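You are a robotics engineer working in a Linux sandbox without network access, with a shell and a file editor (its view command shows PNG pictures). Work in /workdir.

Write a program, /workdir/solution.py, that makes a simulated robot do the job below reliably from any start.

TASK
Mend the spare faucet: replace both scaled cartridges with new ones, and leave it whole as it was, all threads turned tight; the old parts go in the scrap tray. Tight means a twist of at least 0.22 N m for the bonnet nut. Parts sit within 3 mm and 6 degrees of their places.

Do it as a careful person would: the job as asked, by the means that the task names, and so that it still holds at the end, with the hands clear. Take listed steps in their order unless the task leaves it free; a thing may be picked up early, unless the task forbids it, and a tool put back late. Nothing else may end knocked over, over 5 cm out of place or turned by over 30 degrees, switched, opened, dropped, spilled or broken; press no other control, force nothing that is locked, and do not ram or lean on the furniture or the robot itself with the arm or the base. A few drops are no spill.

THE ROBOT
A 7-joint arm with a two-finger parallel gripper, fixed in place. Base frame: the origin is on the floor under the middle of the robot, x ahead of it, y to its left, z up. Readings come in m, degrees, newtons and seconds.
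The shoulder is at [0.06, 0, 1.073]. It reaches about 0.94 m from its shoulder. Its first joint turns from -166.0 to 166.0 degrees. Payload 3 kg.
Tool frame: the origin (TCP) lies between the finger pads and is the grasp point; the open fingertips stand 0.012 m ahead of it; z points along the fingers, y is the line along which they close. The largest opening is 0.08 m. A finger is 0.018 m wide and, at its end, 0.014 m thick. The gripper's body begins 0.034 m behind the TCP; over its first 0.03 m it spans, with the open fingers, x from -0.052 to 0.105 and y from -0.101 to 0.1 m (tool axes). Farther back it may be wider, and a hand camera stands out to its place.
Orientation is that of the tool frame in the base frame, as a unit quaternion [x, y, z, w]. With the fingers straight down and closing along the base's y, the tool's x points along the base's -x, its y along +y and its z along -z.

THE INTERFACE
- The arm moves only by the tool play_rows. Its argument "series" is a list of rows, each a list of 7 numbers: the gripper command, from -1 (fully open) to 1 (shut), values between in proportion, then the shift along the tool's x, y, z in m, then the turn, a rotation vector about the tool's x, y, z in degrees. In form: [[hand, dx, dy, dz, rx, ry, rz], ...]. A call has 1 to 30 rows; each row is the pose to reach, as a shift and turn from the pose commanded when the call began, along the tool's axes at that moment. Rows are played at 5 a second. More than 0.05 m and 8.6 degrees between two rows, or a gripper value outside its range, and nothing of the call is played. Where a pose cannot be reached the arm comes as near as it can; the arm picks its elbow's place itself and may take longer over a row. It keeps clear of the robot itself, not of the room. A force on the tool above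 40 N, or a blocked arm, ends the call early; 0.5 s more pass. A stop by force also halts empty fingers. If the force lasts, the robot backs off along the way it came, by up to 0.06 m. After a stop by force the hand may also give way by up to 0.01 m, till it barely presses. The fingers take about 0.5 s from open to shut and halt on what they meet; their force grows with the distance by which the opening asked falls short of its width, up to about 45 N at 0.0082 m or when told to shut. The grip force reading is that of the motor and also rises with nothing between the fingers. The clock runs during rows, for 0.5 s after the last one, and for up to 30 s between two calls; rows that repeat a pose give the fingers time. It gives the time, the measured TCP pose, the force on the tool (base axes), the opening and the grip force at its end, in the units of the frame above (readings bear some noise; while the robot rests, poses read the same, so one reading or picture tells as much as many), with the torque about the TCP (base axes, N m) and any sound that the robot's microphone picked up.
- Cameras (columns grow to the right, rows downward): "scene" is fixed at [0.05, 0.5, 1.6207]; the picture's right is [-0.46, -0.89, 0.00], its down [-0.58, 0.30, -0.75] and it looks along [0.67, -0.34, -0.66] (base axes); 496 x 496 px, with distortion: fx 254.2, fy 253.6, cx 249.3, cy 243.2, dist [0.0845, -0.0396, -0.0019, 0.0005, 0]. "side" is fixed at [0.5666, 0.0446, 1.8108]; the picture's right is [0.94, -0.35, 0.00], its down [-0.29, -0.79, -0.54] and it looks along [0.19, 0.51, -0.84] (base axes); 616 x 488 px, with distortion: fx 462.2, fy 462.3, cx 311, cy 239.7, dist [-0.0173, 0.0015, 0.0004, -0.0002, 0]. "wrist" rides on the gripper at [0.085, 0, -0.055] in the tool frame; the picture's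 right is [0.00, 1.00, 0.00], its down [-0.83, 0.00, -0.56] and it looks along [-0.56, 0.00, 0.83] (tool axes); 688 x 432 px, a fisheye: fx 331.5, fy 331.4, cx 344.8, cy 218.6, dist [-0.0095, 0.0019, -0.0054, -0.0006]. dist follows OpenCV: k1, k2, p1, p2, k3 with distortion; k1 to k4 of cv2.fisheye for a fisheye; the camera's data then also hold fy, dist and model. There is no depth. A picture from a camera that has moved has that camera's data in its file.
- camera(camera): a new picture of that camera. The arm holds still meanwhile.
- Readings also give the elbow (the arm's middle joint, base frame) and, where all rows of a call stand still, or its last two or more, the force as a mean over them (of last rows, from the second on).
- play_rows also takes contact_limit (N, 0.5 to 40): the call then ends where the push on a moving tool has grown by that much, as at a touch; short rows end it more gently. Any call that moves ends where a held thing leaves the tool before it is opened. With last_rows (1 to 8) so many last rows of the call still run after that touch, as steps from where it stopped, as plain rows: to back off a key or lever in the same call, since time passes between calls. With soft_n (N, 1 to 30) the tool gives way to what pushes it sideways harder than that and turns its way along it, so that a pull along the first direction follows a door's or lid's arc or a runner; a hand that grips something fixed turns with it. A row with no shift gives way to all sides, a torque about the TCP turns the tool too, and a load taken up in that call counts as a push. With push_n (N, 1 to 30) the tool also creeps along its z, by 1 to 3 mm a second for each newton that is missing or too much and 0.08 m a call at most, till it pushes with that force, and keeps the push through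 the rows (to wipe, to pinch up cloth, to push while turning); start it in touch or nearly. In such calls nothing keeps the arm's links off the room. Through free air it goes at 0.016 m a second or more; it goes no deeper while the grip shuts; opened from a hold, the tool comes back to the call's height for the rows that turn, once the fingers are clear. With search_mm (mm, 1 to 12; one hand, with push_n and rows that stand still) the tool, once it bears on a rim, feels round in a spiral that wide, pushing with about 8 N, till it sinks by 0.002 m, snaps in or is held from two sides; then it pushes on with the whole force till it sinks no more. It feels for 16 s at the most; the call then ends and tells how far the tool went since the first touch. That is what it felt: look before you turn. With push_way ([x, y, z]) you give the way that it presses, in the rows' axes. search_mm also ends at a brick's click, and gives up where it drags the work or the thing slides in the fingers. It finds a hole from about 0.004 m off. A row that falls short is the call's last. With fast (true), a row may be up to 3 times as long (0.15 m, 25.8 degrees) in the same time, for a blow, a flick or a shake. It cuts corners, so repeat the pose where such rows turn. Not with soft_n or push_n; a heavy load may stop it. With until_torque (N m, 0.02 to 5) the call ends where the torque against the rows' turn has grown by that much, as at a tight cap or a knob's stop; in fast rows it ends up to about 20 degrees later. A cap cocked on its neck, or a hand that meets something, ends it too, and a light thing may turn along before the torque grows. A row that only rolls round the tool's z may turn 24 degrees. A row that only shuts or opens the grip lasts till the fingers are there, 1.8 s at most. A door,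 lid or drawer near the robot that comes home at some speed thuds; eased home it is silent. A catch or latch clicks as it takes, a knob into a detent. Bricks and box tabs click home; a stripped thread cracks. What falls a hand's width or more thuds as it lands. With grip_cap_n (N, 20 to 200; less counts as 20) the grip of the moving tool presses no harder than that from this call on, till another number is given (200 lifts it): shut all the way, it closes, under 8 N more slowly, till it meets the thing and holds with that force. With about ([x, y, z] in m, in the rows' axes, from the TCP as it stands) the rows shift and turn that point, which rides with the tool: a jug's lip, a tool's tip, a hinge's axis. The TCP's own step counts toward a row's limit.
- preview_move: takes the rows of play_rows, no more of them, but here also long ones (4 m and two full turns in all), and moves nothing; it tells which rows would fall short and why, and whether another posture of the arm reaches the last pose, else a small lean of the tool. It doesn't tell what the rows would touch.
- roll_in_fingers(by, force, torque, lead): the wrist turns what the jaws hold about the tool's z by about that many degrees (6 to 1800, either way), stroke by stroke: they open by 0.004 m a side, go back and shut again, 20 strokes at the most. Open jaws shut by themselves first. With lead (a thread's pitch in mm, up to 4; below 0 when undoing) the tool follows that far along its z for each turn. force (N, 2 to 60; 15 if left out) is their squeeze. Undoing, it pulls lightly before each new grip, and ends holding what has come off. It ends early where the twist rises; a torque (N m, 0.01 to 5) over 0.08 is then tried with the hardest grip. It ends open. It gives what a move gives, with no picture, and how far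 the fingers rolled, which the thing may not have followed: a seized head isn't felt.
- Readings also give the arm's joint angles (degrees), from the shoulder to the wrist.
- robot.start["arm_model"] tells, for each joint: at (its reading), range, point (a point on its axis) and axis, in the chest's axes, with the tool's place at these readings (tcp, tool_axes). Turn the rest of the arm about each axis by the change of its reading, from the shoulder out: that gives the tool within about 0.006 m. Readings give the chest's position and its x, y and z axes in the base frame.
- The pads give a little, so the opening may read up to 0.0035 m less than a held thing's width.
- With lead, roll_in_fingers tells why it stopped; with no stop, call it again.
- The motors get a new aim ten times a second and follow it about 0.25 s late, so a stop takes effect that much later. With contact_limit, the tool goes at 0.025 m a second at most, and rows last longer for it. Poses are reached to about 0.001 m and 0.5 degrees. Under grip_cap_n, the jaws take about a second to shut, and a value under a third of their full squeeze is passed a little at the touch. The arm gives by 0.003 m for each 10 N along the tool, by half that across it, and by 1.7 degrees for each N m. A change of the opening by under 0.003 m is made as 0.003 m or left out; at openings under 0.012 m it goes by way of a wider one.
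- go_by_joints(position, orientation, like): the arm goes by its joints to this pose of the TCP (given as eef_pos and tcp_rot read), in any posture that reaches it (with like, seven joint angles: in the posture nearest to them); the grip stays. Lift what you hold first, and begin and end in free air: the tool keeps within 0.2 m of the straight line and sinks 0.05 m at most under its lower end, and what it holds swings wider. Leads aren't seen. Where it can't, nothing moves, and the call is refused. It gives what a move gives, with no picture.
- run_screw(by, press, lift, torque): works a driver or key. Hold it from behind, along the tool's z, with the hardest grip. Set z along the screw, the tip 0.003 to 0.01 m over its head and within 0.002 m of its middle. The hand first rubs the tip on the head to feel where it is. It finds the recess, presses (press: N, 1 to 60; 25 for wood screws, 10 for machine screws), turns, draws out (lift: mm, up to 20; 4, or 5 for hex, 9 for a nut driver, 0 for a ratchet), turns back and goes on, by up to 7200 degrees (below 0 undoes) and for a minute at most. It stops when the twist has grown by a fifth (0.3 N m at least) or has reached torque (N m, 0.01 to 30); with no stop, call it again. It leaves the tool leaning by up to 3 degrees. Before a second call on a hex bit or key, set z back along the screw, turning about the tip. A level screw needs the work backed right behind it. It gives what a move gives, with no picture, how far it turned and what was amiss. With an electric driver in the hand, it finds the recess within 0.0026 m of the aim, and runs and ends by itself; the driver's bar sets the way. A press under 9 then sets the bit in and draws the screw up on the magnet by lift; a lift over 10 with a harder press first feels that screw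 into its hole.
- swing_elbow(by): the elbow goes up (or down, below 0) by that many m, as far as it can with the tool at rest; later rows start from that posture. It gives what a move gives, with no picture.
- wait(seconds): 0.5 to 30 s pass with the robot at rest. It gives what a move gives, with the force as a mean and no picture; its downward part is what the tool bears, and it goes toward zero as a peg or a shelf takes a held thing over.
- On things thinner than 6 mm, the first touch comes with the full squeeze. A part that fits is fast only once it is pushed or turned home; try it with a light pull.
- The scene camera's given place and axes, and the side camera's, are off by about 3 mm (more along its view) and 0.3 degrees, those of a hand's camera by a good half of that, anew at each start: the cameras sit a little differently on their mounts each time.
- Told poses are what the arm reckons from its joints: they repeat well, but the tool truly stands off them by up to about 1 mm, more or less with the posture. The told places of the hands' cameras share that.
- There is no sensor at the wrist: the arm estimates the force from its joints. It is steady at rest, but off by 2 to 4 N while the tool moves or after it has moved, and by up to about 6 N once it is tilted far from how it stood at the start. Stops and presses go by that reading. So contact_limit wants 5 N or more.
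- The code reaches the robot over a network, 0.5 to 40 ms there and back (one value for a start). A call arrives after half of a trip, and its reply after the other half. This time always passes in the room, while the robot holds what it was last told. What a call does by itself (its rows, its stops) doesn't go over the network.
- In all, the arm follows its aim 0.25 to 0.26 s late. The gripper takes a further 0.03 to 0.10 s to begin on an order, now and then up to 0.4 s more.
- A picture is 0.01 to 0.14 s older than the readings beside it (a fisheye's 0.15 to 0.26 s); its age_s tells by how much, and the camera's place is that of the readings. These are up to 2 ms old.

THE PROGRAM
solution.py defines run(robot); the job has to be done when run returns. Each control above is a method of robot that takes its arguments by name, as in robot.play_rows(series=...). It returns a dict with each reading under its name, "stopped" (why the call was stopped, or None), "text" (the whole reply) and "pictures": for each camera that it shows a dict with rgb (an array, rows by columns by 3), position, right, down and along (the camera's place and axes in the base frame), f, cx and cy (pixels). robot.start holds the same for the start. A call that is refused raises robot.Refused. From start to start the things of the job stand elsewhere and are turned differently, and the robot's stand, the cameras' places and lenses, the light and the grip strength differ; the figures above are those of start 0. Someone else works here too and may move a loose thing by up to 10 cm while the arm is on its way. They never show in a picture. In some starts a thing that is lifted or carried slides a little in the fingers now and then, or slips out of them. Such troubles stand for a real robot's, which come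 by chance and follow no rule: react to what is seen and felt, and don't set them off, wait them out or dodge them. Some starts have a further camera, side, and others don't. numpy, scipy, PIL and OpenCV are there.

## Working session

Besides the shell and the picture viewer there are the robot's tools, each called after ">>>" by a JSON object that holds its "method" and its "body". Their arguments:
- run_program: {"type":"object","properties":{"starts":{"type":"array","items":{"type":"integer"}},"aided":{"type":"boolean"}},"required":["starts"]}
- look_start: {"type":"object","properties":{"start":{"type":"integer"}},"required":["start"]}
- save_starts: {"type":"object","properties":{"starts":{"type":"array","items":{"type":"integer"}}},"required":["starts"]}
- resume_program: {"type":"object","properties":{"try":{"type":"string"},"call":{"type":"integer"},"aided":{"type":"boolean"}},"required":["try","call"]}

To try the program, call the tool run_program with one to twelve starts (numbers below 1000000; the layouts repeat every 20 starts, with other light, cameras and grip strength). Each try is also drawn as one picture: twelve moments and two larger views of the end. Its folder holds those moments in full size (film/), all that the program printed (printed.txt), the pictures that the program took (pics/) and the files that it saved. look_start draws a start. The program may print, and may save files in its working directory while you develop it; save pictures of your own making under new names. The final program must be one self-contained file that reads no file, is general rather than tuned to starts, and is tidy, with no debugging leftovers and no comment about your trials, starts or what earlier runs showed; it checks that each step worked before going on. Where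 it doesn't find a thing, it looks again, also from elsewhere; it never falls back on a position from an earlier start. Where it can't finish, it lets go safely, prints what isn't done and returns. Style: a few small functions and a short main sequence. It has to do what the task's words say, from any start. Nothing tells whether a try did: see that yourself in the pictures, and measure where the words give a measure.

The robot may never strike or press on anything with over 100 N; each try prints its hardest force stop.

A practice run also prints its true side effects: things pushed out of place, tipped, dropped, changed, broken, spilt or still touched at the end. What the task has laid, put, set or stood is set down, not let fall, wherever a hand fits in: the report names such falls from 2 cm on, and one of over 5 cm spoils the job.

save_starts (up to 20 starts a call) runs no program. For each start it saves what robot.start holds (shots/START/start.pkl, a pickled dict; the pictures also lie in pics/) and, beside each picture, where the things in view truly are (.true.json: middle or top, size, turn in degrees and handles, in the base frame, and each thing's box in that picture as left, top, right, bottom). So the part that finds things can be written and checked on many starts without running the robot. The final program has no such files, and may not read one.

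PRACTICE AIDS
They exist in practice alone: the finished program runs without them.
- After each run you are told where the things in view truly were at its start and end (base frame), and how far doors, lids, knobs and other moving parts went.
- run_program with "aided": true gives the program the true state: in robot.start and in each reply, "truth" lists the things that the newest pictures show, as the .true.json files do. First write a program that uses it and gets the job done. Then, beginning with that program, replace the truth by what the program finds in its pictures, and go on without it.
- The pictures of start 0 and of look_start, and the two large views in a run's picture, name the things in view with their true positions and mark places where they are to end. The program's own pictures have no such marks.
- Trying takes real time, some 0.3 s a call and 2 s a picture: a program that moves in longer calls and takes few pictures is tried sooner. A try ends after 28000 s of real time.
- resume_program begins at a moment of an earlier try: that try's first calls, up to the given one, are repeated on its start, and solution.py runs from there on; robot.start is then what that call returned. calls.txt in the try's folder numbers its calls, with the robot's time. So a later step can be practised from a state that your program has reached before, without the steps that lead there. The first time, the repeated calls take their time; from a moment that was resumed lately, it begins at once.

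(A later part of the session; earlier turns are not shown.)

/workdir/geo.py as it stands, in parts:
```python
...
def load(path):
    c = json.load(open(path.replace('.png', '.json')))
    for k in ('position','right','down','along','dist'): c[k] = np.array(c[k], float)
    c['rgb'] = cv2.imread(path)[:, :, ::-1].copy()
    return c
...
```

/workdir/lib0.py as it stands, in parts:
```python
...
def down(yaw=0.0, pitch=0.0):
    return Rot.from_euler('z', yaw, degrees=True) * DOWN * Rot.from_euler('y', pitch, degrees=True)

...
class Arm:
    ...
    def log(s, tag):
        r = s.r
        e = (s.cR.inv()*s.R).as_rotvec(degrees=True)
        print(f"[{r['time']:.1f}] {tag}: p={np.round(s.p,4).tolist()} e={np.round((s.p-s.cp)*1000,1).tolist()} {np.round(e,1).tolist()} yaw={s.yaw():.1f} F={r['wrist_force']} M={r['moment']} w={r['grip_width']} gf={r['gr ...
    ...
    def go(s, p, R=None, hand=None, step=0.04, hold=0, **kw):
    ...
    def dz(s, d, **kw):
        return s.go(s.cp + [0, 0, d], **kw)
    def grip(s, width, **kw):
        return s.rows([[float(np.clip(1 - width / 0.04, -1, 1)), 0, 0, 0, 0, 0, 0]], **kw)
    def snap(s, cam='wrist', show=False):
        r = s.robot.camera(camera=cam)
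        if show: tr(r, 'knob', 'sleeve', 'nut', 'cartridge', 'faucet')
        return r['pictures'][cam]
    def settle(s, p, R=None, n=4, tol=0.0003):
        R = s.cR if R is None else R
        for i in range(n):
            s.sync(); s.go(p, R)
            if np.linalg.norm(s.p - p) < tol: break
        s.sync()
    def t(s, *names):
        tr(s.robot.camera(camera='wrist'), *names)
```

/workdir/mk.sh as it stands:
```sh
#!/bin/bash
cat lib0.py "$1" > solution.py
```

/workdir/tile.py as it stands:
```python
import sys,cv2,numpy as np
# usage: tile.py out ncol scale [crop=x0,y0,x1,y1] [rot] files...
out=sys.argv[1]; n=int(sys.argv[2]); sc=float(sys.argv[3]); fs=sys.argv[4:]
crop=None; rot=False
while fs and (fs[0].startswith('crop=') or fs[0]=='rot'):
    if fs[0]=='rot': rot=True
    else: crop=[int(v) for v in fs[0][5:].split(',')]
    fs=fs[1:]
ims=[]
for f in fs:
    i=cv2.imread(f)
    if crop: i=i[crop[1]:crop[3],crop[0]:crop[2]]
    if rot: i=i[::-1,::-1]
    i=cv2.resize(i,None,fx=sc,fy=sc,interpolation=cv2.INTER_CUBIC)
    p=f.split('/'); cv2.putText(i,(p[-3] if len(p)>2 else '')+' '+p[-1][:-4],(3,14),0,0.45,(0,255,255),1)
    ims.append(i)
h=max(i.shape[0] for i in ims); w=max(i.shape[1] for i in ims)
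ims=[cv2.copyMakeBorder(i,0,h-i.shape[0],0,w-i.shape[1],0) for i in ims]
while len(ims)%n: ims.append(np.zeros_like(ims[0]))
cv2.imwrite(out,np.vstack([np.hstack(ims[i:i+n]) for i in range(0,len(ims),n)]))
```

>>> {"method": "resume_program", "body": {"try": "014_start18", "call": 416, "aided": true}}

```text
start 18: the program ran to its end; ended at 395 s after 29 calls; force stops 0; side effects: fc nut cold is still touched; picture: runs/015_start18/film.png
truly, at the start (base frame, m): spare faucet middle [0.475, 0.342, 0.919], turned -91.0 degrees; brass cartridge middle [0.44, 0.527, 0.894], turned 126.0 degrees; trim sleeve middle [0.506, 0.417, 0.928], turned -91.0 degrees; brass cartridge middle [0.623, 0.443, 0.894], turned -165.0 degrees; trim sleeve middle [0.503, 0.267, 0.928], turned -91.0 degrees; hot knob middle [0.506, 0.417, 0.968], turned -91.0 degrees; cold knob middle [0.503, 0.267, 0.968], turned -91.0 degrees; scrap tray top [0.47, 0.13, 0.864], turned -80.0 degrees
truly, at the end (base frame, m): spare faucet middle [0.475, 0.342, 0.919], turned -91.0 degrees; brass cartridge middle [0.503, 0.267, 0.94], turned 124.0 degrees; trim sleeve middle [0.506, 0.416, 0.928], turned -91.0 degrees; brass cartridge middle [0.623, 0.443, 0.894], turned -165.0 degrees; trim sleeve middle [0.593, 0.12, 0.882], turned -90.0 degrees; hot knob middle [0.507, 0.416, 0.968], turned -91.0 degrees; bonnet nut middle [0.503, 0.266, 0.931], turned -66.0 degrees; cold knob middle [0.598, 0.24, 0.877], turned -91.0 degrees; scaled cartridge middle [0.47, 0.13, 0.898], turned -91.0 degrees; scrap tray top [0.47, 0.13, 0.864], turned -80.0 degrees; scrap tray middle [0.47, 0.13, 0.872], turned -80.0 degrees; glass blending bowl middle [0.712, 0.272, 0.885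], turned -90.0 degrees; top right bench drawer middle [0.566, 0.346, 0.714], slid to 0.0 (shut 0.0, open 0.359); salt crock middle [0.72, 0.135, 0.898], turned -90.0 degrees; vitamin tablet middle [0.676, 0.474, 0.867], turned -90.0 degrees; tablet press middle [0.75, 0.38, 0.886], turned -90.0 degrees
truly, parts that move: top right bench drawer slides from 0 (shut) to 359 (open) mm: 0 at the start, 0 to 0 on the way, 0 at the end
0.036, 0.036, 0.027] -87.0 0 [0.918, 0.945]
[384.6] shut: p=[0.5029, 0.2669, 0.9455] e=[0.3, 0.0, 0.0] [-0.1, -0.1, 1.1] yaw=110.0 F=[0.7, 0.1, 0.6] M=[0.17, -0.32, 0.04] w=0.0343 gf=39.3 
[385.3] loose: p=[0.5029, 0.2669, 0.9455] e=[0.3, 0.0, 0.0] [-0.1, -0.1, 2.2] yaw=110.4 F=[-1.4, -0.8, 1.4] M=[0.16, -0.3, -0.42] w=0.0343 gf=38.8 
[386.1] loose: p=[0.5029, 0.2669, 0.9455] e=[0.3, 0.0, 0.0] [0.0, -0.2, 2.1] yaw=112.0 F=[-0.3, -0.3, 0.4] M=[0.2, -0.2, -0.5] w=0.0343 gf=39.7 
[386.8] loose: p=[0.5029, 0.2669, 0.9454] e=[0.3, 0.0, -0.1] [0.0, -0.2, 2.3] yaw=113.3 F=[0.5, -1.0, 0.0] M=[0.38, -0.16, -0.65] w=0.0343 gf=39.0 
[387.5] loose: p=[0.5029, 0.2669, 0.9454] e=[0.3, 0.0, -0.1] [0.0, -0.2, 2.1] yaw=115.0 F=[3.8, 0.4, -0.2] M=[0.42, -0.1, -0.54] w=0.0343 gf=38.7 
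    bonnet nut [0.503, 0.266, 0.931] [0.036, 0.036, 0.027] -82.0 0 [0.918, 0.945]
[388.3] loose: p=[0.5029, 0.2669, 0.9454] e=[0.3, 0.0, -0.1] [0.0, -0.2, 1.9] yaw=116.7 F=[-1.8, -3.4, 3.2] M=[0.22, -0.11, -0.49] w=0.0343 gf=38.9 
[389.0] loose: p=[0.5029, 0.2669, 0.9454] e=[0.3, 0.0, -0.1] [0.0, -0.2, 1.9] yaw=118.2 F=[0.9, -2.6, 0.5] M=[0.55, -0.3, -0.31] w=0.0343 gf=39.3 
[389.8] loose: p=[0.5028, 0.2669, 0.9454] e=[0.2, 0.0, -0.1] [0.0, -0.2, 1.6] yaw=120.0 F=[-0.3, -2.3, 1.8] M=[0.37, -0.13, -0.38] w=0.0343 gf=38.7 
[390.5] loose: p=[0.5028, 0.2669, 0.9454] e=[0.2, 0.0, -0.1] [0.0, -0.2, 1.7] yaw=121.3 F=[2.5, -0.2, 0.9] M=[0.27, -0.07, -0.15] w=0.0343 gf=39.1 
    bonnet nut [0.503, 0.266, 0.931] [0.036, 0.036, 0.027] -76.0 0 [0.918, 0.945]
[391.2] loose: p=[0.5028, 0.2669, 0.9454] e=[0.2, 0.0, -0.1] [0.0, -0.2, 1.5] yaw=123.1 F=[0.9, -0.8, 1.9] M=[-0.21, 0.14, -0.16] w=0.0343 gf=39.6 
[392.0] loose: p=[0.5028, 0.2669, 0.9454] e=[0.2, 0.0, -0.1] [0.0, -0.2, 1.6] yaw=124.5 F=[-0.2, -1.3, 2.7] M=[-0.19, 0.27, 0.0] w=0.0343 gf=39.4 
[392.7] loose: p=[0.5028, 0.2669, 0.9454] e=[0.2, 0.0, -0.1] [0.0, -0.2, 1.3] yaw=126.3 F=[0.1, -1.6, 1.4] M=[0.26, -0.05, 0.02] w=0.0343 gf=38.9 
[393.4] loose: p=[0.5028, 0.2668, 0.9454] e=[0.2, -0.1, -0.1] [0.1, -0.2, 1.2] yaw=127.9 F=[0.3, -0.7, 1.0] M=[0.16, -0.11, 0.03] w=0.0343 gf=38.8 
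    bonnet nut [0.503, 0.266, 0.931] [0.036, 0.036, 0.027] -69.0 0 [0.918, 0.945]
[394.2] loose: p=[0.5028, 0.2668, 0.9454] e=[0.2, -0.1, -0.1] [0.1, -0.2, 1.4] yaw=129.2 F=[0.6, 0.1, 0.6] M=[0.0, -0.09, -0.04] w=0.0343 gf=38.9 
[394.9] loose: p=[0.5028, 0.2668, 0.9454] e=[0.2, -0.1, -0.1] [-0.0, -0.1, 1.4] yaw=130.7 F=[1.1, 0.3, 0.4] M=[0.05, 0.08, 0.03] w=0.0343 gf=38.5
```

```bash
cd /workdir; cat runs/015_start18/printed.txt | cut -c1-260 | head -14
```

```text
[377.0] tight: p=[0.5026, 0.267, 0.9455] e=[0.0, 0.1, 0.0] [-0.0, -0.0, 0.3] yaw=131.7 F=[1.3, -1.2, 0.9] M=[0.06, 0.13, 0.61] w=0.035 gf=39.2 
[377.8] tight: p=[0.5029, 0.2666, 0.9455] e=[0.3, -0.3, 0.0] [0.1, -0.1, 0.2] yaw=128.9 F=[1.4, -1.4, 1.0] M=[0.12, 0.18, 0.48] w=0.035 gf=39.2 
[378.5] tight: p=[0.503, 0.2666, 0.9455] e=[0.4, -0.3, 0.0] [0.1, -0.1, 0.3] yaw=125.7 F=[0.9, -1.8, 0.3] M=[0.16, -0.09, 0.44] w=0.0353 gf=38.8 
[379.2] tight: p=[0.5029, 0.2666, 0.9455] e=[0.3, -0.3, 0.0] [0.1, -0.1, 0.6] yaw=122.5 F=[1.2, -1.8, 0.6] M=[0.07, 0.04, 0.43] w=0.0353 gf=38.7 
[380.0] tight: p=[0.5029, 0.2667, 0.9455] e=[0.3, -0.2, 0.0] [0.1, -0.1, 0.6] yaw=119.5 F=[1.8, -1.2, 1.2] M=[0.25, 0.06, 0.27] w=0.035 gf=38.9 
[380.7] tight: p=[0.5029, 0.2668, 0.9455] e=[0.3, -0.1, 0.0] [0.1, -0.1, 0.8] yaw=116.2 F=[0.7, -0.7, 1.7] M=[0.12, -0.09, 0.28] w=0.035 gf=38.9 
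[381.4] tight: p=[0.5029, 0.2668, 0.9455] e=[0.3, -0.1, 0.0] [0.1, -0.1, 1.0] yaw=113.1 F=[2.1, -0.5, 1.3] M=[0.17, 0.09, 0.02] w=0.0347 gf=39.1 
[382.1] tight: p=[0.5029, 0.2669, 0.9455] e=[0.3, 0.0, 0.0] [0.1, -0.1, 1.0] yaw=110.1 F=[2.0, 0.6, 0.6] M=[-0.28, 0.34, 0.12] w=0.0343 gf=39.2 
    spare faucet [0.475, 0.342, 0.919] [0.25, 0.169, 0.118] -91.0 0 [0.86, 0.978]
    bonnet nut [0.503, 0.266, 0.931] [0.036, 0.036, 0.027] -87.0 0 [0.918, 0.945]
[383.1] open: p=[0.5029, 0.2669, 0.9455] e=[0.3, 0.0, 0.0] [0.1, -0.1, 1.0] yaw=110.1 F=[0.6, -0.2, 0.6] M=[-0.1, 0.05, 0.06] w=0.0462 gf=0.1 
    bonnet nut [0.503, 0.266, 0.931] [0.036, 0.036, 0.027] -87.0 0 [0.918, 0.945]
[384.6] shut: p=[0.5029, 0.2669, 0.9455] e=[0.3, 0.0, 0.0] [-0.1, -0.1, 1.1] yaw=110.0 F=[0.7, 0.1, 0.6] M=[0.17, -0.32, 0.04] w=0.0343 gf=39.3 
[385.3] loose: p=[0.5029, 0.2669, 0.9455] e=[0.3, 0.0, 0.0] [-0.1, -0.1, 2.2] yaw=110.4 F=[-1.4, -0.8, 1.4] M=[0.16, -0.3, -0.42] w=0.0343 gf=38.8 
```

```bash
cd /workdir; cat > e13.py <<'EOF'

def run(robot):
    a = Arm(robot)
    a.grip(0.064); a.dz(0.07); a.go([0.58, 0.14, 1.02], down(0)); a.snap()
    a.settle(np.array([0.593, 0.12, 0.95]), down(0)); a.t('sleeve')
    a.go([0.593, 0.12, 0.896], contact_limit=6); a.log('at'); a.grip(0); a.log('grip'); a.snap()
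    a.dz(0.13); a.t('sleeve')
    a.go([0.503, 0.2665, 1.03], down(0)); a.settle(np.array([0.5045, 0.2665, 1.018]), down(0)); a.t('sleeve')
    a.go([0.5045, 0.2665, 0.95], contact_limit=6); a.log('on'); a.t('sleeve')
    a.go([0.5045, 0.2665, 0.94], contact_limit=6); a.log('on'); a.t('sleeve')
    a.grip(0.064); a.dz(0.08); a.t('sleeve')
    a.go([0.598, 0.24, 1.02], down(60)); a.settle(np.array([0.598, 0.24, 0.95]), down(60)); a.snap()
    a.go([0.598, 0.24, 0.882], contact_limit=6); a.log('at'); 
EOF
./mk.sh e13.py
```

```text
(no output)
```

>>> {"method": "resume_program", "body": {"try": "014_start18", "call": 416, "aided": true}}

```text
start 18: the program ran to its end; ended at 407 s after 31 calls; force stops 0; side effects: fc sleeve cold is still touched; picture: runs/016_start18/film.png
truly, at the start (base frame, m): spare faucet middle [0.475, 0.342, 0.919], turned -91.0 degrees; brass cartridge middle [0.44, 0.527, 0.894], turned 126.0 degrees; trim sleeve middle [0.506, 0.417, 0.928], turned -91.0 degrees; brass cartridge middle [0.623, 0.443, 0.894], turned -165.0 degrees; trim sleeve middle [0.503, 0.267, 0.928], turned -91.0 degrees; hot knob middle [0.506, 0.417, 0.968], turned -91.0 degrees; cold knob middle [0.503, 0.267, 0.968], turned -91.0 degrees; scrap tray top [0.47, 0.13, 0.864], turned -80.0 degrees
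truly, at the end (base frame, m): spare faucet middle [0.475, 0.342, 0.919], turned -91.0 degrees; brass cartridge middle [0.503, 0.267, 0.94], turned 123.0 degrees; trim sleeve middle [0.506, 0.416, 0.928], turned -91.0 degrees; brass cartridge middle [0.623, 0.443, 0.894], turned -165.0 degrees; trim sleeve middle [0.503, 0.266, 0.928], turned -90.0 degrees; hot knob middle [0.507, 0.416, 0.968], turned -91.0 degrees; cold knob middle [0.598, 0.24, 0.877], turned -91.0 degrees; scaled cartridge middle [0.47, 0.13, 0.898], turned -91.0 degrees; scrap tray top [0.47, 0.13, 0.864], turned -80.0 degrees; glass blending bowl middle [0.712, 0.272, 0.885], turned -90.0 degrees; salt crock middle [0.72, 0.135, 0.898], turned -90.0 degrees; scrap tray middle [0.47, 0.13, 0.872], turned -80.0 degrees; tablet press middle [0.75, 0.38, 0.886], turned -90.0 degrees; top right bench drawer middle [0.566, 0.346, 0.714], slid to 0.0 (shut 0.0, open 0.359); salt scoop middle [0.825, 0.223, 0.87], turned -90.0 degrees; vitamin tablet middle [0.676, 0.474, 0.867], turned -90.0 degrees
truly, parts that move: top right bench drawer slides from 0 (shut) to 359 (open) mm: 0 at the start, 0 to 0 on the way, 0 at the end; mirror dimmer turns from 0 (shut) to 120 (open) degrees: 0 at the start, 0 to 0 on the way, 0 at the end; tablet press lever turns from 0 (shut) to 95 (open) degrees: 95 at the start, 95 to 95 on the way, 95 at the end
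    trim sleeve [0.506, 0.416, 0.928] [0.048, 0.048, 0.044] -91.0 0 [0.906, 0.95]
    trim sleeve [0.593, 0.12, 0.882] [0.048, 0.048, 0.044] -90.0 0 [0.86, 0.904]
[388.0] at: p=[0.5935, 0.1194, 0.8959] e=[0.5, -0.6, -0.1] [-0.0, -0.5, -0.0] yaw=-0.1 F=[0.3, -2.7, 0.7] M=[0.37, -0.03, -0.01] w=0.0637 gf=0.1 
[389.4] grip: p=[0.5936, 0.1194, 0.8959] e=[0.6, -0.6, -0.1] [-0.0, -0.5, -0.0] yaw=-0.1 F=[0.4, -2.6, 0.7] M=[0.34, -0.03, 0.02] w=0.0479 gf=38.9 
    trim sleeve [0.506, 0.416, 0.928] [0.048, 0.048, 0.044] -91.0 0 [0.906, 0.95]
    trim sleeve [0.592, 0.12, 1.013] [0.048, 0.048, 0.044] -90.0 0 [0.991, 1.035]
    trim sleeve [0.506, 0.416, 0.928] [0.048, 0.048, 0.044] -91.0 0 [0.906, 0.95]
    trim sleeve [0.504, 0.267, 1.004] [0.048, 0.048, 0.044] -90.0 0 [0.982, 1.026]
[398.6] on: p=[0.5037, 0.2662, 0.9502] e=[-0.8, -0.3, 0.2] [0.0, 0.0, 0.0] yaw=0.3 F=[0.2, -1.6, 1.3] M=[0.17, -0.02, 0.09] w=0.0479 gf=39.1 
    trim sleeve [0.506, 0.416, 0.928] [0.048, 0.048, 0.044] -91.0 0 [0.906, 0.95]
    trim sleeve [0.503, 0.266, 0.936] [0.048, 0.048, 0.044] -90.0 0 [0.914, 0.958]
[399.5] on: p=[0.5041, 0.2659, 0.9417] e=[-0.4, -0.6, 1.7] [-0.0, 0.1, -0.0] yaw=0.3 F=[0.0, -1.6, 5.4] M=[0.17, 0.06, 0.14] w=0.0479 gf=38.7 
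    trim sleeve [0.506, 0.416, 0.928] [0.048, 0.048, 0.044] -91.0 0 [0.906, 0.95]
    trim sleeve [0.503, 0.266, 0.928] [0.048, 0.048, 0.044] -90.0 0 [0.906, 0.95]
    trim sleeve [0.506, 0.416, 0.928] [0.048, 0.048, 0.044] -91.0 0 [0.906, 0.95]
    trim sleeve [0.503, 0.266, 0.928] [0.048, 0.048, 0.044] -90.0 0 [0.906, 0.95]
[406.9] at: p=[0.5984, 0.2403, 0.9152] e=[0.0, 0.0, 0.0] [0.0, 0.0, 0.0] yaw=59.9 F=[0.0, -2.6, 1.4] M=[0.23, -0.08, -0.07] w=0.064 gf=0.1 stopped in row 2: the force on the tool changed by as much as was asked; the commanded pose now lies on the row's line, as far along as the tool got
```

```bash
cd /workdir; grep -v '0.506, 0.416' runs/016_start18/printed.txt | cut -c1-300; tail -1 runs/016_start18/calls.txt;  python3 tile.py v/a.png 3 0.9 rot $(ls runs/016_start18/pics/*_wrist.png | tail -n 9)
```

```text
    trim sleeve [0.593, 0.12, 0.882] [0.048, 0.048, 0.044] -90.0 0 [0.86, 0.904]
[388.0] at: p=[0.5935, 0.1194, 0.8959] e=[0.5, -0.6, -0.1] [-0.0, -0.5, -0.0] yaw=-0.1 F=[0.3, -2.7, 0.7] M=[0.37, -0.03, -0.01] w=0.0637 gf=0.1 
[389.4] grip: p=[0.5936, 0.1194, 0.8959] e=[0.6, -0.6, -0.1] [-0.0, -0.5, -0.0] yaw=-0.1 F=[0.4, -2.6, 0.7] M=[0.34, -0.03, 0.02] w=0.0479 gf=38.9 
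    trim sleeve [0.592, 0.12, 1.013] [0.048, 0.048, 0.044] -90.0 0 [0.991, 1.035]
    trim sleeve [0.504, 0.267, 1.004] [0.048, 0.048, 0.044] -90.0 0 [0.982, 1.026]
[398.6] on: p=[0.5037, 0.2662, 0.9502] e=[-0.8, -0.3, 0.2] [0.0, 0.0, 0.0] yaw=0.3 F=[0.2, -1.6, 1.3] M=[0.17, -0.02, 0.09] w=0.0479 gf=39.1 
    trim sleeve [0.503, 0.266, 0.936] [0.048, 0.048, 0.044] -90.0 0 [0.914, 0.958]
[399.5] on: p=[0.5041, 0.2659, 0.9417] e=[-0.4, -0.6, 1.7] [-0.0, 0.1, -0.0] yaw=0.3 F=[0.0, -1.6, 5.4] M=[0.17, 0.06, 0.14] w=0.0479 gf=38.7 
    trim sleeve [0.503, 0.266, 0.928] [0.048, 0.048, 0.044] -90.0 0 [0.906, 0.95]
    trim sleeve [0.503, 0.266, 0.928] [0.048, 0.048, 0.044] -90.0 0 [0.906, 0.95]
[406.9] at: p=[0.5984, 0.2403, 0.9152] e=[0.0, 0.0, 0.0] [0.0, 0.0, 0.0] yaw=59.9 F=[0.0, -2.6, 1.4] M=[0.23, -0.08, -0.07] w=0.064 gf=0.1 stopped in row 2: the force on the tool changed by as much as was asked; the commanded pose now lies on the row's line, as far along as the tool got
447 406.9 s play_rows
```

View /workdir/v/a.png

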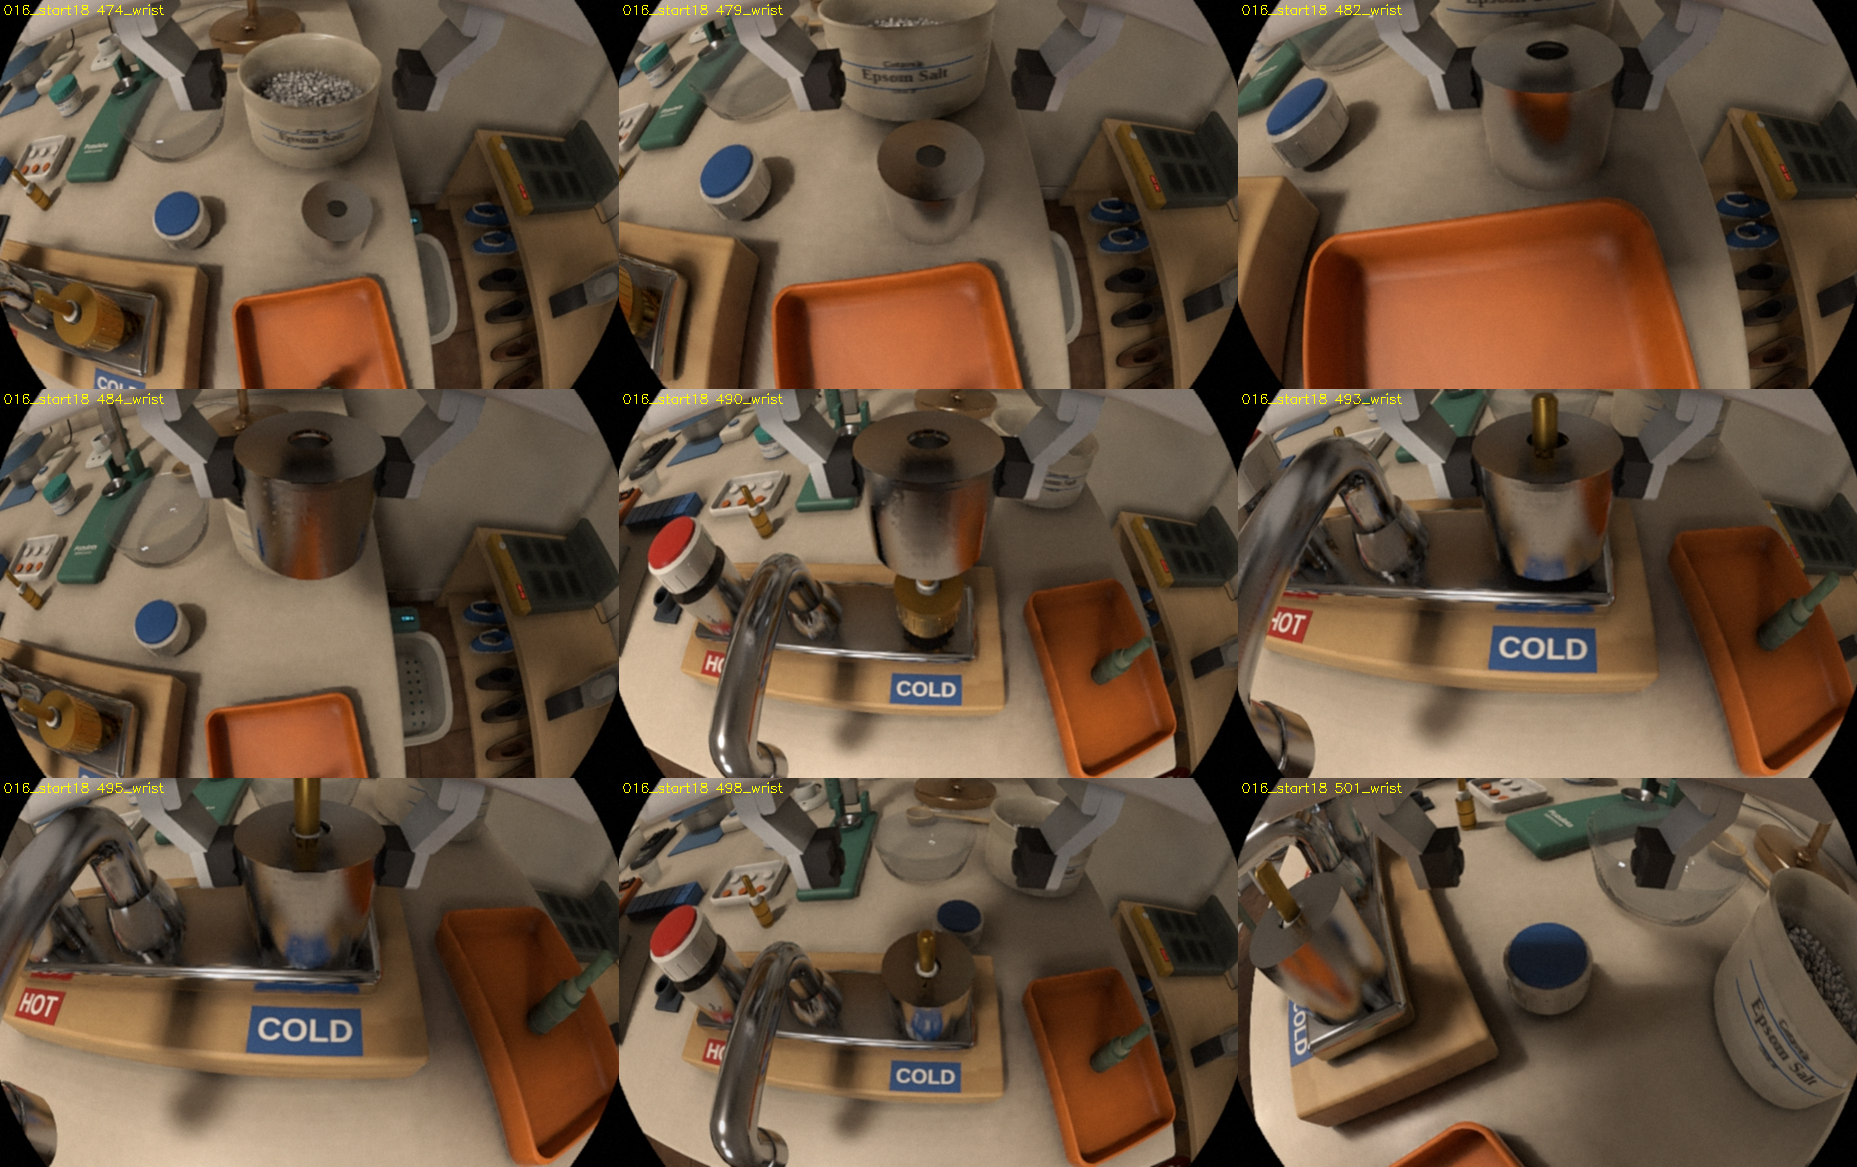

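```bash
cd /workdir; ls; cat lib0.py; cat geo.py; cat tile.py; cat mk.sh; ls runs; cat solution.py | tail -60
```

```text
e1.py
e10.py
e11.py
e12.py
e13.py
e2.py
e3.py
e4.py
e5.py
e6.py
e7.py
e8.py
e9.py
geo.py
lib0.py
mk.sh
pics
runs
shots
solution.py
start0
tile.py
v
import numpy as np, cv2
from scipy.spatial.transform import Rotation as Rot

DOWN = Rot.from_quat([0, 1, 0, 0])
def down(yaw=0.0, pitch=0.0):
    return Rot.from_euler('z', yaw, degrees=True) * DOWN * Rot.from_euler('y', pitch, degrees=True)

def tr(r, *names):
    for t in r.get('truth', []):
        if any(n in t['name'] for n in names): print('   ', t['name'], t.get('centre'), t.get('size'), t.get('yaw'), t.get('tilt'), t.get('foot_top_z'))

class Arm:
    def __init__(s, robot):
        s.robot = robot; s.take(robot.start); s.sync(); s.hand = -1.0 if s.r['gripper_force'] < 5 else 1.0
    def take(s, r):
        s.r = r
        s.p = np.array(r['eef_pos'], float); s.R = Rot.from_quat(r['tcp_rot'])
        s.width = r['grip_width']
        return r
    def sync(s):
        s.cp, s.cR = s.p.copy(), s.R
    def extra(s):
        skip = ('time','eef_pos','tcp_rot','wrist_force','moment','grip_width','gripper_force','joint','elbow','chest','mean force')
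        return ' | '.join(l for l in s.r['text'].split('\n') if not l.startswith(skip))
    def log(s, tag):
        r = s.r
        e = (s.cR.inv()*s.R).as_rotvec(degrees=True)
        print(f"[{r['time']:.1f}] {tag}: p={np.round(s.p,4).tolist()} e={np.round((s.p-s.cp)*1000,1).tolist()} {np.round(e,1).tolist()} yaw={s.yaw():.1f} F={r['wrist_force']} M={r['moment']} w={r['grip_width']} gf={r['gripper_force']} {s.extra()}")
    def yaw(s):
        return (s.R * DOWN.inv()).as_euler('zyx', degrees=True)[0]
    def rows(s, rows, **kw):
        rows = [[float(x) for x in r] for r in rows]
        s.take(s.robot.play_rows(series=rows, **kw))
        l = rows[-1]; s.hand = l[0]
        s.cp = s.cp + s.cR.apply(l[1:4]); s.cR = s.cR * Rot.from_rotvec(l[4:], degrees=True)
        if s.r['stopped'] or 'push_n' in kw or 'soft_n' in kw or 'short' in s.r['text']: s.sync()
        return s.r
    def go(s, p, R=None, hand=None, step=0.04, hold=0, **kw):
        R = s.cR if R is None else R
        if hand is not None: s.hand = hand
        while True:
            d = s.cR.inv().apply(np.array(p) - s.cp); rv = (s.cR.inv() * R).as_rotvec(degrees=True)
            n = int(max(1, np.ceil(np.linalg.norm(d) / step), np.ceil(np.linalg.norm(rv) / 8)))
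            rows = [[s.hand, *(d * i / n), *(rv * i / n)] for i in range(1, min(n, 30) + 1)]
            rows = (rows + [rows[-1]] * hold)[:30]
            s.rows(rows, **kw)
            if n <= 30 or s.r['stopped']: return s.r
    def dz(s, d, **kw):
        return s.go(s.cp + [0, 0, d], **kw)
    def grip(s, width, **kw):
        return s.rows([[float(np.clip(1 - width / 0.04, -1, 1)), 0, 0, 0, 0, 0, 0]], **kw)
    def snap(s, cam='wrist', show=False):
        r = s.robot.camera(camera=cam)
        if show: tr(r, 'knob', 'sleeve', 'nut', 'cartridge', 'faucet')
        return r['pictures'][cam]
    def settle(s, p, R=None, n=4, tol=0.0003):
        R = s.cR if R is None else R
        for i in range(n):
            s.sync(); s.go(p, R)
            if np.linalg.norm(s.p - p) < tol: break
        s.sync()
    def t(s, *names):
        tr(s.robot.camera(camera='wrist'), *names)
import numpy as np, cv2, json, pickle
from scipy.spatial.transform import Rotation as Rot
def load(path):
    c = json.load(open(path.replace('.png', '.json')))
    for k in ('position','right','down','along','dist'): c[k] = np.array(c[k], float)
    c['rgb'] = cv2.imread(path)[:, :, ::-1].copy()
    return c
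def project(c, P):
    P = np.asarray(P, float); q = (P - c['position']) @ np.array([c['right'], c['down'], c['along']]).T
    x, y, z = q[..., 0], q[..., 1], q[..., 2]; k = c['dist']
    if c['model'] == 'fisheye':
        r = np.hypot(x, y) + 1e-12; t = np.arctan2(r, z); t2 = t*t
        s = t*(1+t2*(k[0]+t2*(k[1]+t2*(k[2]+t2*k[3]))))/r; u, v = x*s, y*s
    else:
        x, y = x/z, y/z; r2 = x*x+y*y; s = 1+r2*(k[0]+r2*(k[1]+r2*k[4]))
        u = x*s+2*k[2]*x*y+k[3]*(r2+2*x*x); v = y*s+k[2]*(r2+2*y*y)+2*k[3]*x*y
    return np.stack([c['f']*u+c['cx'], c['fy']*v+c['cy']], -1)
import sys,cv2,numpy as np
# usage: tile.py out ncol scale [crop=x0,y0,x1,y1] [rot] files...
out=sys.argv[1]; n=int(sys.argv[2]); sc=float(sys.argv[3]); fs=sys.argv[4:]
crop=None; rot=False
while fs and (fs[0].startswith('crop=') or fs[0]=='rot'):
    if fs[0]=='rot': rot=True
    else: crop=[int(v) for v in fs[0][5:].split(',')]
    fs=fs[1:]
ims=[]
for f in fs:
    i=cv2.imread(f)
    if crop: i=i[crop[1]:crop[3],crop[0]:crop[2]]
    if rot: i=i[::-1,::-1]
    i=cv2.resize(i,None,fx=sc,fy=sc,interpolation=cv2.INTER_CUBIC)
    p=f.split('/'); cv2.putText(i,(p[-3] if len(p)>2 else '')+' '+p[-1][:-4],(3,14),0,0.45,(0,255,255),1)
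    ims.append(i)
h=max(i.shape[0] for i in ims); w=max(i.shape[1] for i in ims)
ims=[cv2.copyMakeBorder(i,0,h-i.shape[0],0,w-i.shape[1],0) for i in ims]
while len(ims)%n: ims.append(np.zeros_like(ims[0]))
cv2.imwrite(out,np.vstack([np.hstack(ims[i:i+n]) for i in range(0,len(ims),n)]))
#!/bin/bash
cat lib0.py "$1" > solution.py
002_start0
003_start18
004_start18
005_start18
006_start18
007_start18
008_start18
009_start18
010_start18
011_start18
012_start18
013_start18
014_start18
015_start18
016_start18
        s.p = np.array(r['eef_pos'], float); s.R = Rot.from_quat(r['tcp_rot'])
        s.width = r['grip_width']
        return r
    def sync(s):
        s.cp, s.cR = s.p.copy(), s.R
    def extra(s):
        skip = ('time','eef_pos','tcp_rot','wrist_force','moment','grip_width','gripper_force','joint','elbow','chest','mean force')
        return ' | '.join(l for l in s.r['text'].split('\n') if not l.startswith(skip))
    def log(s, tag):
        r = s.r
        e = (s.cR.inv()*s.R).as_rotvec(degrees=True)
        print(f"[{r['time']:.1f}] {tag}: p={np.round(s.p,4).tolist()} e={np.round((s.p-s.cp)*1000,1).tolist()} {np.round(e,1).tolist()} yaw={s.yaw():.1f} F={r['wrist_force']} M={r['moment']} w={r['grip_width']} gf={r['gripper_force']} {s.extra()}")
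    def yaw(s):
        return (s.R * DOWN.inv()).as_euler('zyx', degrees=True)[0]
    def rows(s, rows, **kw):
        rows = [[float(x) for x in r] for r in rows]
        s.take(s.robot.play_rows(series=rows, **kw))
        l = rows[-1]; s.hand = l[0]
        s.cp = s.cp + s.cR.apply(l[1:4]); s.cR = s.cR * Rot.from_rotvec(l[4:], degrees=True)
        if s.r['stopped'] or 'push_n' in kw or 'soft_n' in kw or 'short' in s.r['text']: s.sync()
        return s.r
    def go(s, p, R=None, hand=None, step=0.04, hold=0, **kw):
        R = s.cR if R is None else R
        if hand is not None: s.hand = hand
        while True:
            d = s.cR.inv().apply(np.array(p) - s.cp); rv = (s.cR.inv() * R).as_rotvec(degrees=True)
            n = int(max(1, np.ceil(np.linalg.norm(d) / step), np.ceil(np.linalg.norm(rv) / 8)))
            rows = [[s.hand, *(d * i / n), *(rv * i / n)] for i in range(1, min(n, 30) + 1)]
            rows = (rows + [rows[-1]] * hold)[:30]
            s.rows(rows, **kw)
            if n <= 30 or s.r['stopped']: return s.r
    def dz(s, d, **kw):
        return s.go(s.cp + [0, 0, d], **kw)
    def grip(s, width, **kw):
        return s.rows([[float(np.clip(1 - width / 0.04, -1, 1)), 0, 0, 0, 0, 0, 0]], **kw)
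    def snap(s, cam='wrist', show=False):
        r = s.robot.camera(camera=cam)
        if show: tr(r, 'knob', 'sleeve', 'nut', 'cartridge', 'faucet')
        return r['pictures'][cam]
    def settle(s, p, R=None, n=4, tol=0.0003):
        R = s.cR if R is None else R
        for i in range(n):
            s.sync(); s.go(p, R)
            if np.linalg.norm(s.p - p) < tol: break
        s.sync()
    def t(s, *names):
        tr(s.robot.camera(camera='wrist'), *names)

def run(robot):
    a = Arm(robot)
    a.grip(0.064); a.dz(0.07); a.go([0.58, 0.14, 1.02], down(0)); a.snap()
    a.settle(np.array([0.593, 0.12, 0.95]), down(0)); a.t('sleeve')
    a.go([0.593, 0.12, 0.896], contact_limit=6); a.log('at'); a.grip(0); a.log('grip'); a.snap()
    a.dz(0.13); a.t('sleeve')
    a.go([0.503, 0.2665, 1.03], down(0)); a.settle(np.array([0.5045, 0.2665, 1.018]), down(0)); a.t('sleeve')
    a.go([0.5045, 0.2665, 0.95], contact_limit=6); a.log('on'); a.t('sleeve')
    a.go([0.5045, 0.2665, 0.94], contact_limit=6); a.log('on'); a.t('sleeve')
    a.grip(0.064); a.dz(0.08); a.t('sleeve')
    a.go([0.598, 0.24, 1.02], down(60)); a.settle(np.array([0.598, 0.24, 0.95]), down(60)); a.snap()
    a.go([0.598, 0.24, 0.882], contact_limit=6); a.log('at'); 
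```

View /workdir/start0/pics/000_wrist.png

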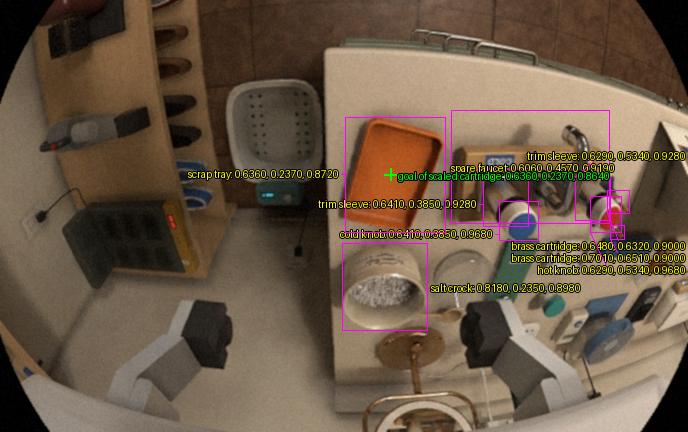

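View /workdir/start0/pics/000_side.png

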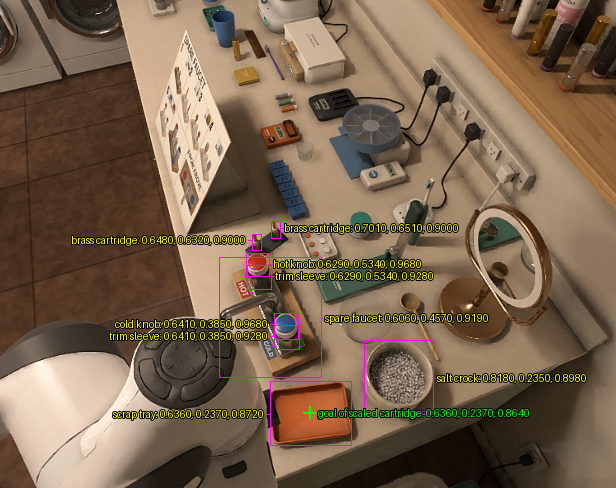

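View /workdir/start0/pics/000_scene.png

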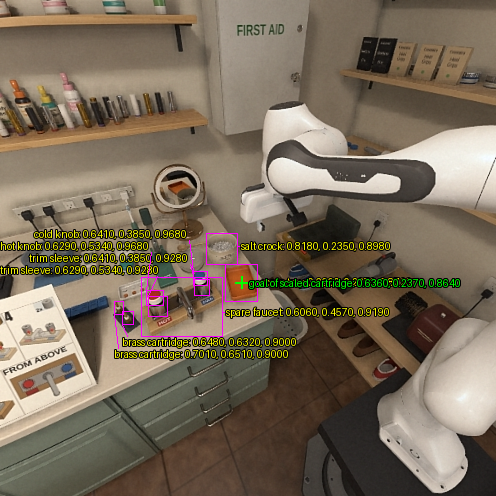

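```bash
cd /workdir; python3 - <<'E'
import json,glob,numpy as np
for s in range(20):
    th={}
    for f in glob.glob(f'shots/{s}/pics/*.true.json'):
        for t in json.load(open(f))['things']:
            th[(t['name'],tuple(t['centre']))]=t
    o=[]
    for n in ['cold knob','hot knob','brass','scrap','spare']:
        for (nm,c),t in th.items():
            if n in nm: o.append(f"{n[:4]} {c[0]:.3f},{c[1]:.3f}"+(f",{c[2]:.3f}" if n=='brass' else '')+(f" y{t['yaw']}" if n in('scrap','spare') else ''))
    print(s,' | '.join(o), [k[0] for k in th if not any(n in k[0] for n in ['knob','brass','scrap','spare','sleeve'])])
E
python3 tile.py v/a.png 3 0.8 $(for i in 0 1 2 3 4 5 6 7 8; do echo shots/$i/pics/000_side.png; done); python3 tile.py v/b.png 3 0.8 $(for i in 9 10 11 12 13 14 15 16 17; do echo shots/$i/pics/000_side.png; done); cat shots/0/pics/000_wrist.true.json | head -50
```

```text
{"time_s": 0.0, "things": [{"name": "spare faucet", "centre": [0.606, 0.457, 0.919], "size": [0.25, 0.169, 0.118], "yaw": -86.0, "tilt": 0, "foot_top_z": [0.86, 0.978], "box": [451, 110, 609, 223]}, {"name": "brass cartridge", "centre": [0.648, 0.632, 0.9], "size": [0.018, 0.018, 0.068], "yaw": -70.0, "tilt": 0, "foot_top_z": [0.866, 0.934], "box": [607, 190, 629, 213]}, {"name": "trim sleeve", "centre": [0.629, 0.534, 0.928], "size": [0.048, 0.048, 0.044], "yaw": -86.0, "tilt": 0, "foot_top_z": [0.906, 0.95], "box": [575, 176, 610, 220]}, {"name": "brass cartridge", "centre": [0.701, 0.651, 0.9], "size": [0.018, 0.018, 0.068], "yaw": -70.0, "tilt": 0, "foot_top_z": [0.866, 0.934], "box": [610, 225, 624, 239]}, {"name": "trim sleeve", "centre": [0.641, 0.385, 0.928], "size": [0.048, 0.048, 0.044], "yaw": -86.0, "tilt": 0, "foot_top_z": [0.906, 0.95], "box": [483, 178, 528, 226]},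 {"name": "hot knob", "centre": [0.629, 0.534, 0.968], "size": [0.044, 0.044, 0.034], "yaw": -86.0, "tilt": 0, "foot_top_z": [0.951, 0.985], "box": [590, 196, 621, 232]}, {"name": "cold knob", "centre": [0.641, 0.385, 0.968], "size": [0.044, 0.044, 0.034], "yaw": -86.0, "tilt": 0, "foot_top_z": [0.951, 0.985], "box": [499, 201, 538, 240]}, {"name": "scrap tray", "top": [0.636, 0.237, 0.864], "size": [0.088, 0.138], "yaw": -103.0}, {"name": "scrap tray", "centre": [0.636, 0.237, 0.872], "size": [0.1, 0.15, 0.024], "yaw": -103.0, "tilt": 0, "foot_top_z": [0.86, 0.884], "box": [345, 117, 445, 232]}, {"name": "salt crock", "centre": [0.818, 0.235, 0.898], "size": [0.128, 0.125, 0.075], "yaw": -90.0, "tilt": 0, "foot_top_z": [0.86, 0.935], "box": [342, 243, 427, 330]}]}Traceback (most recent call last):
  File "<stdin>", line 6, in <module>
KeyError: 'centre'
```

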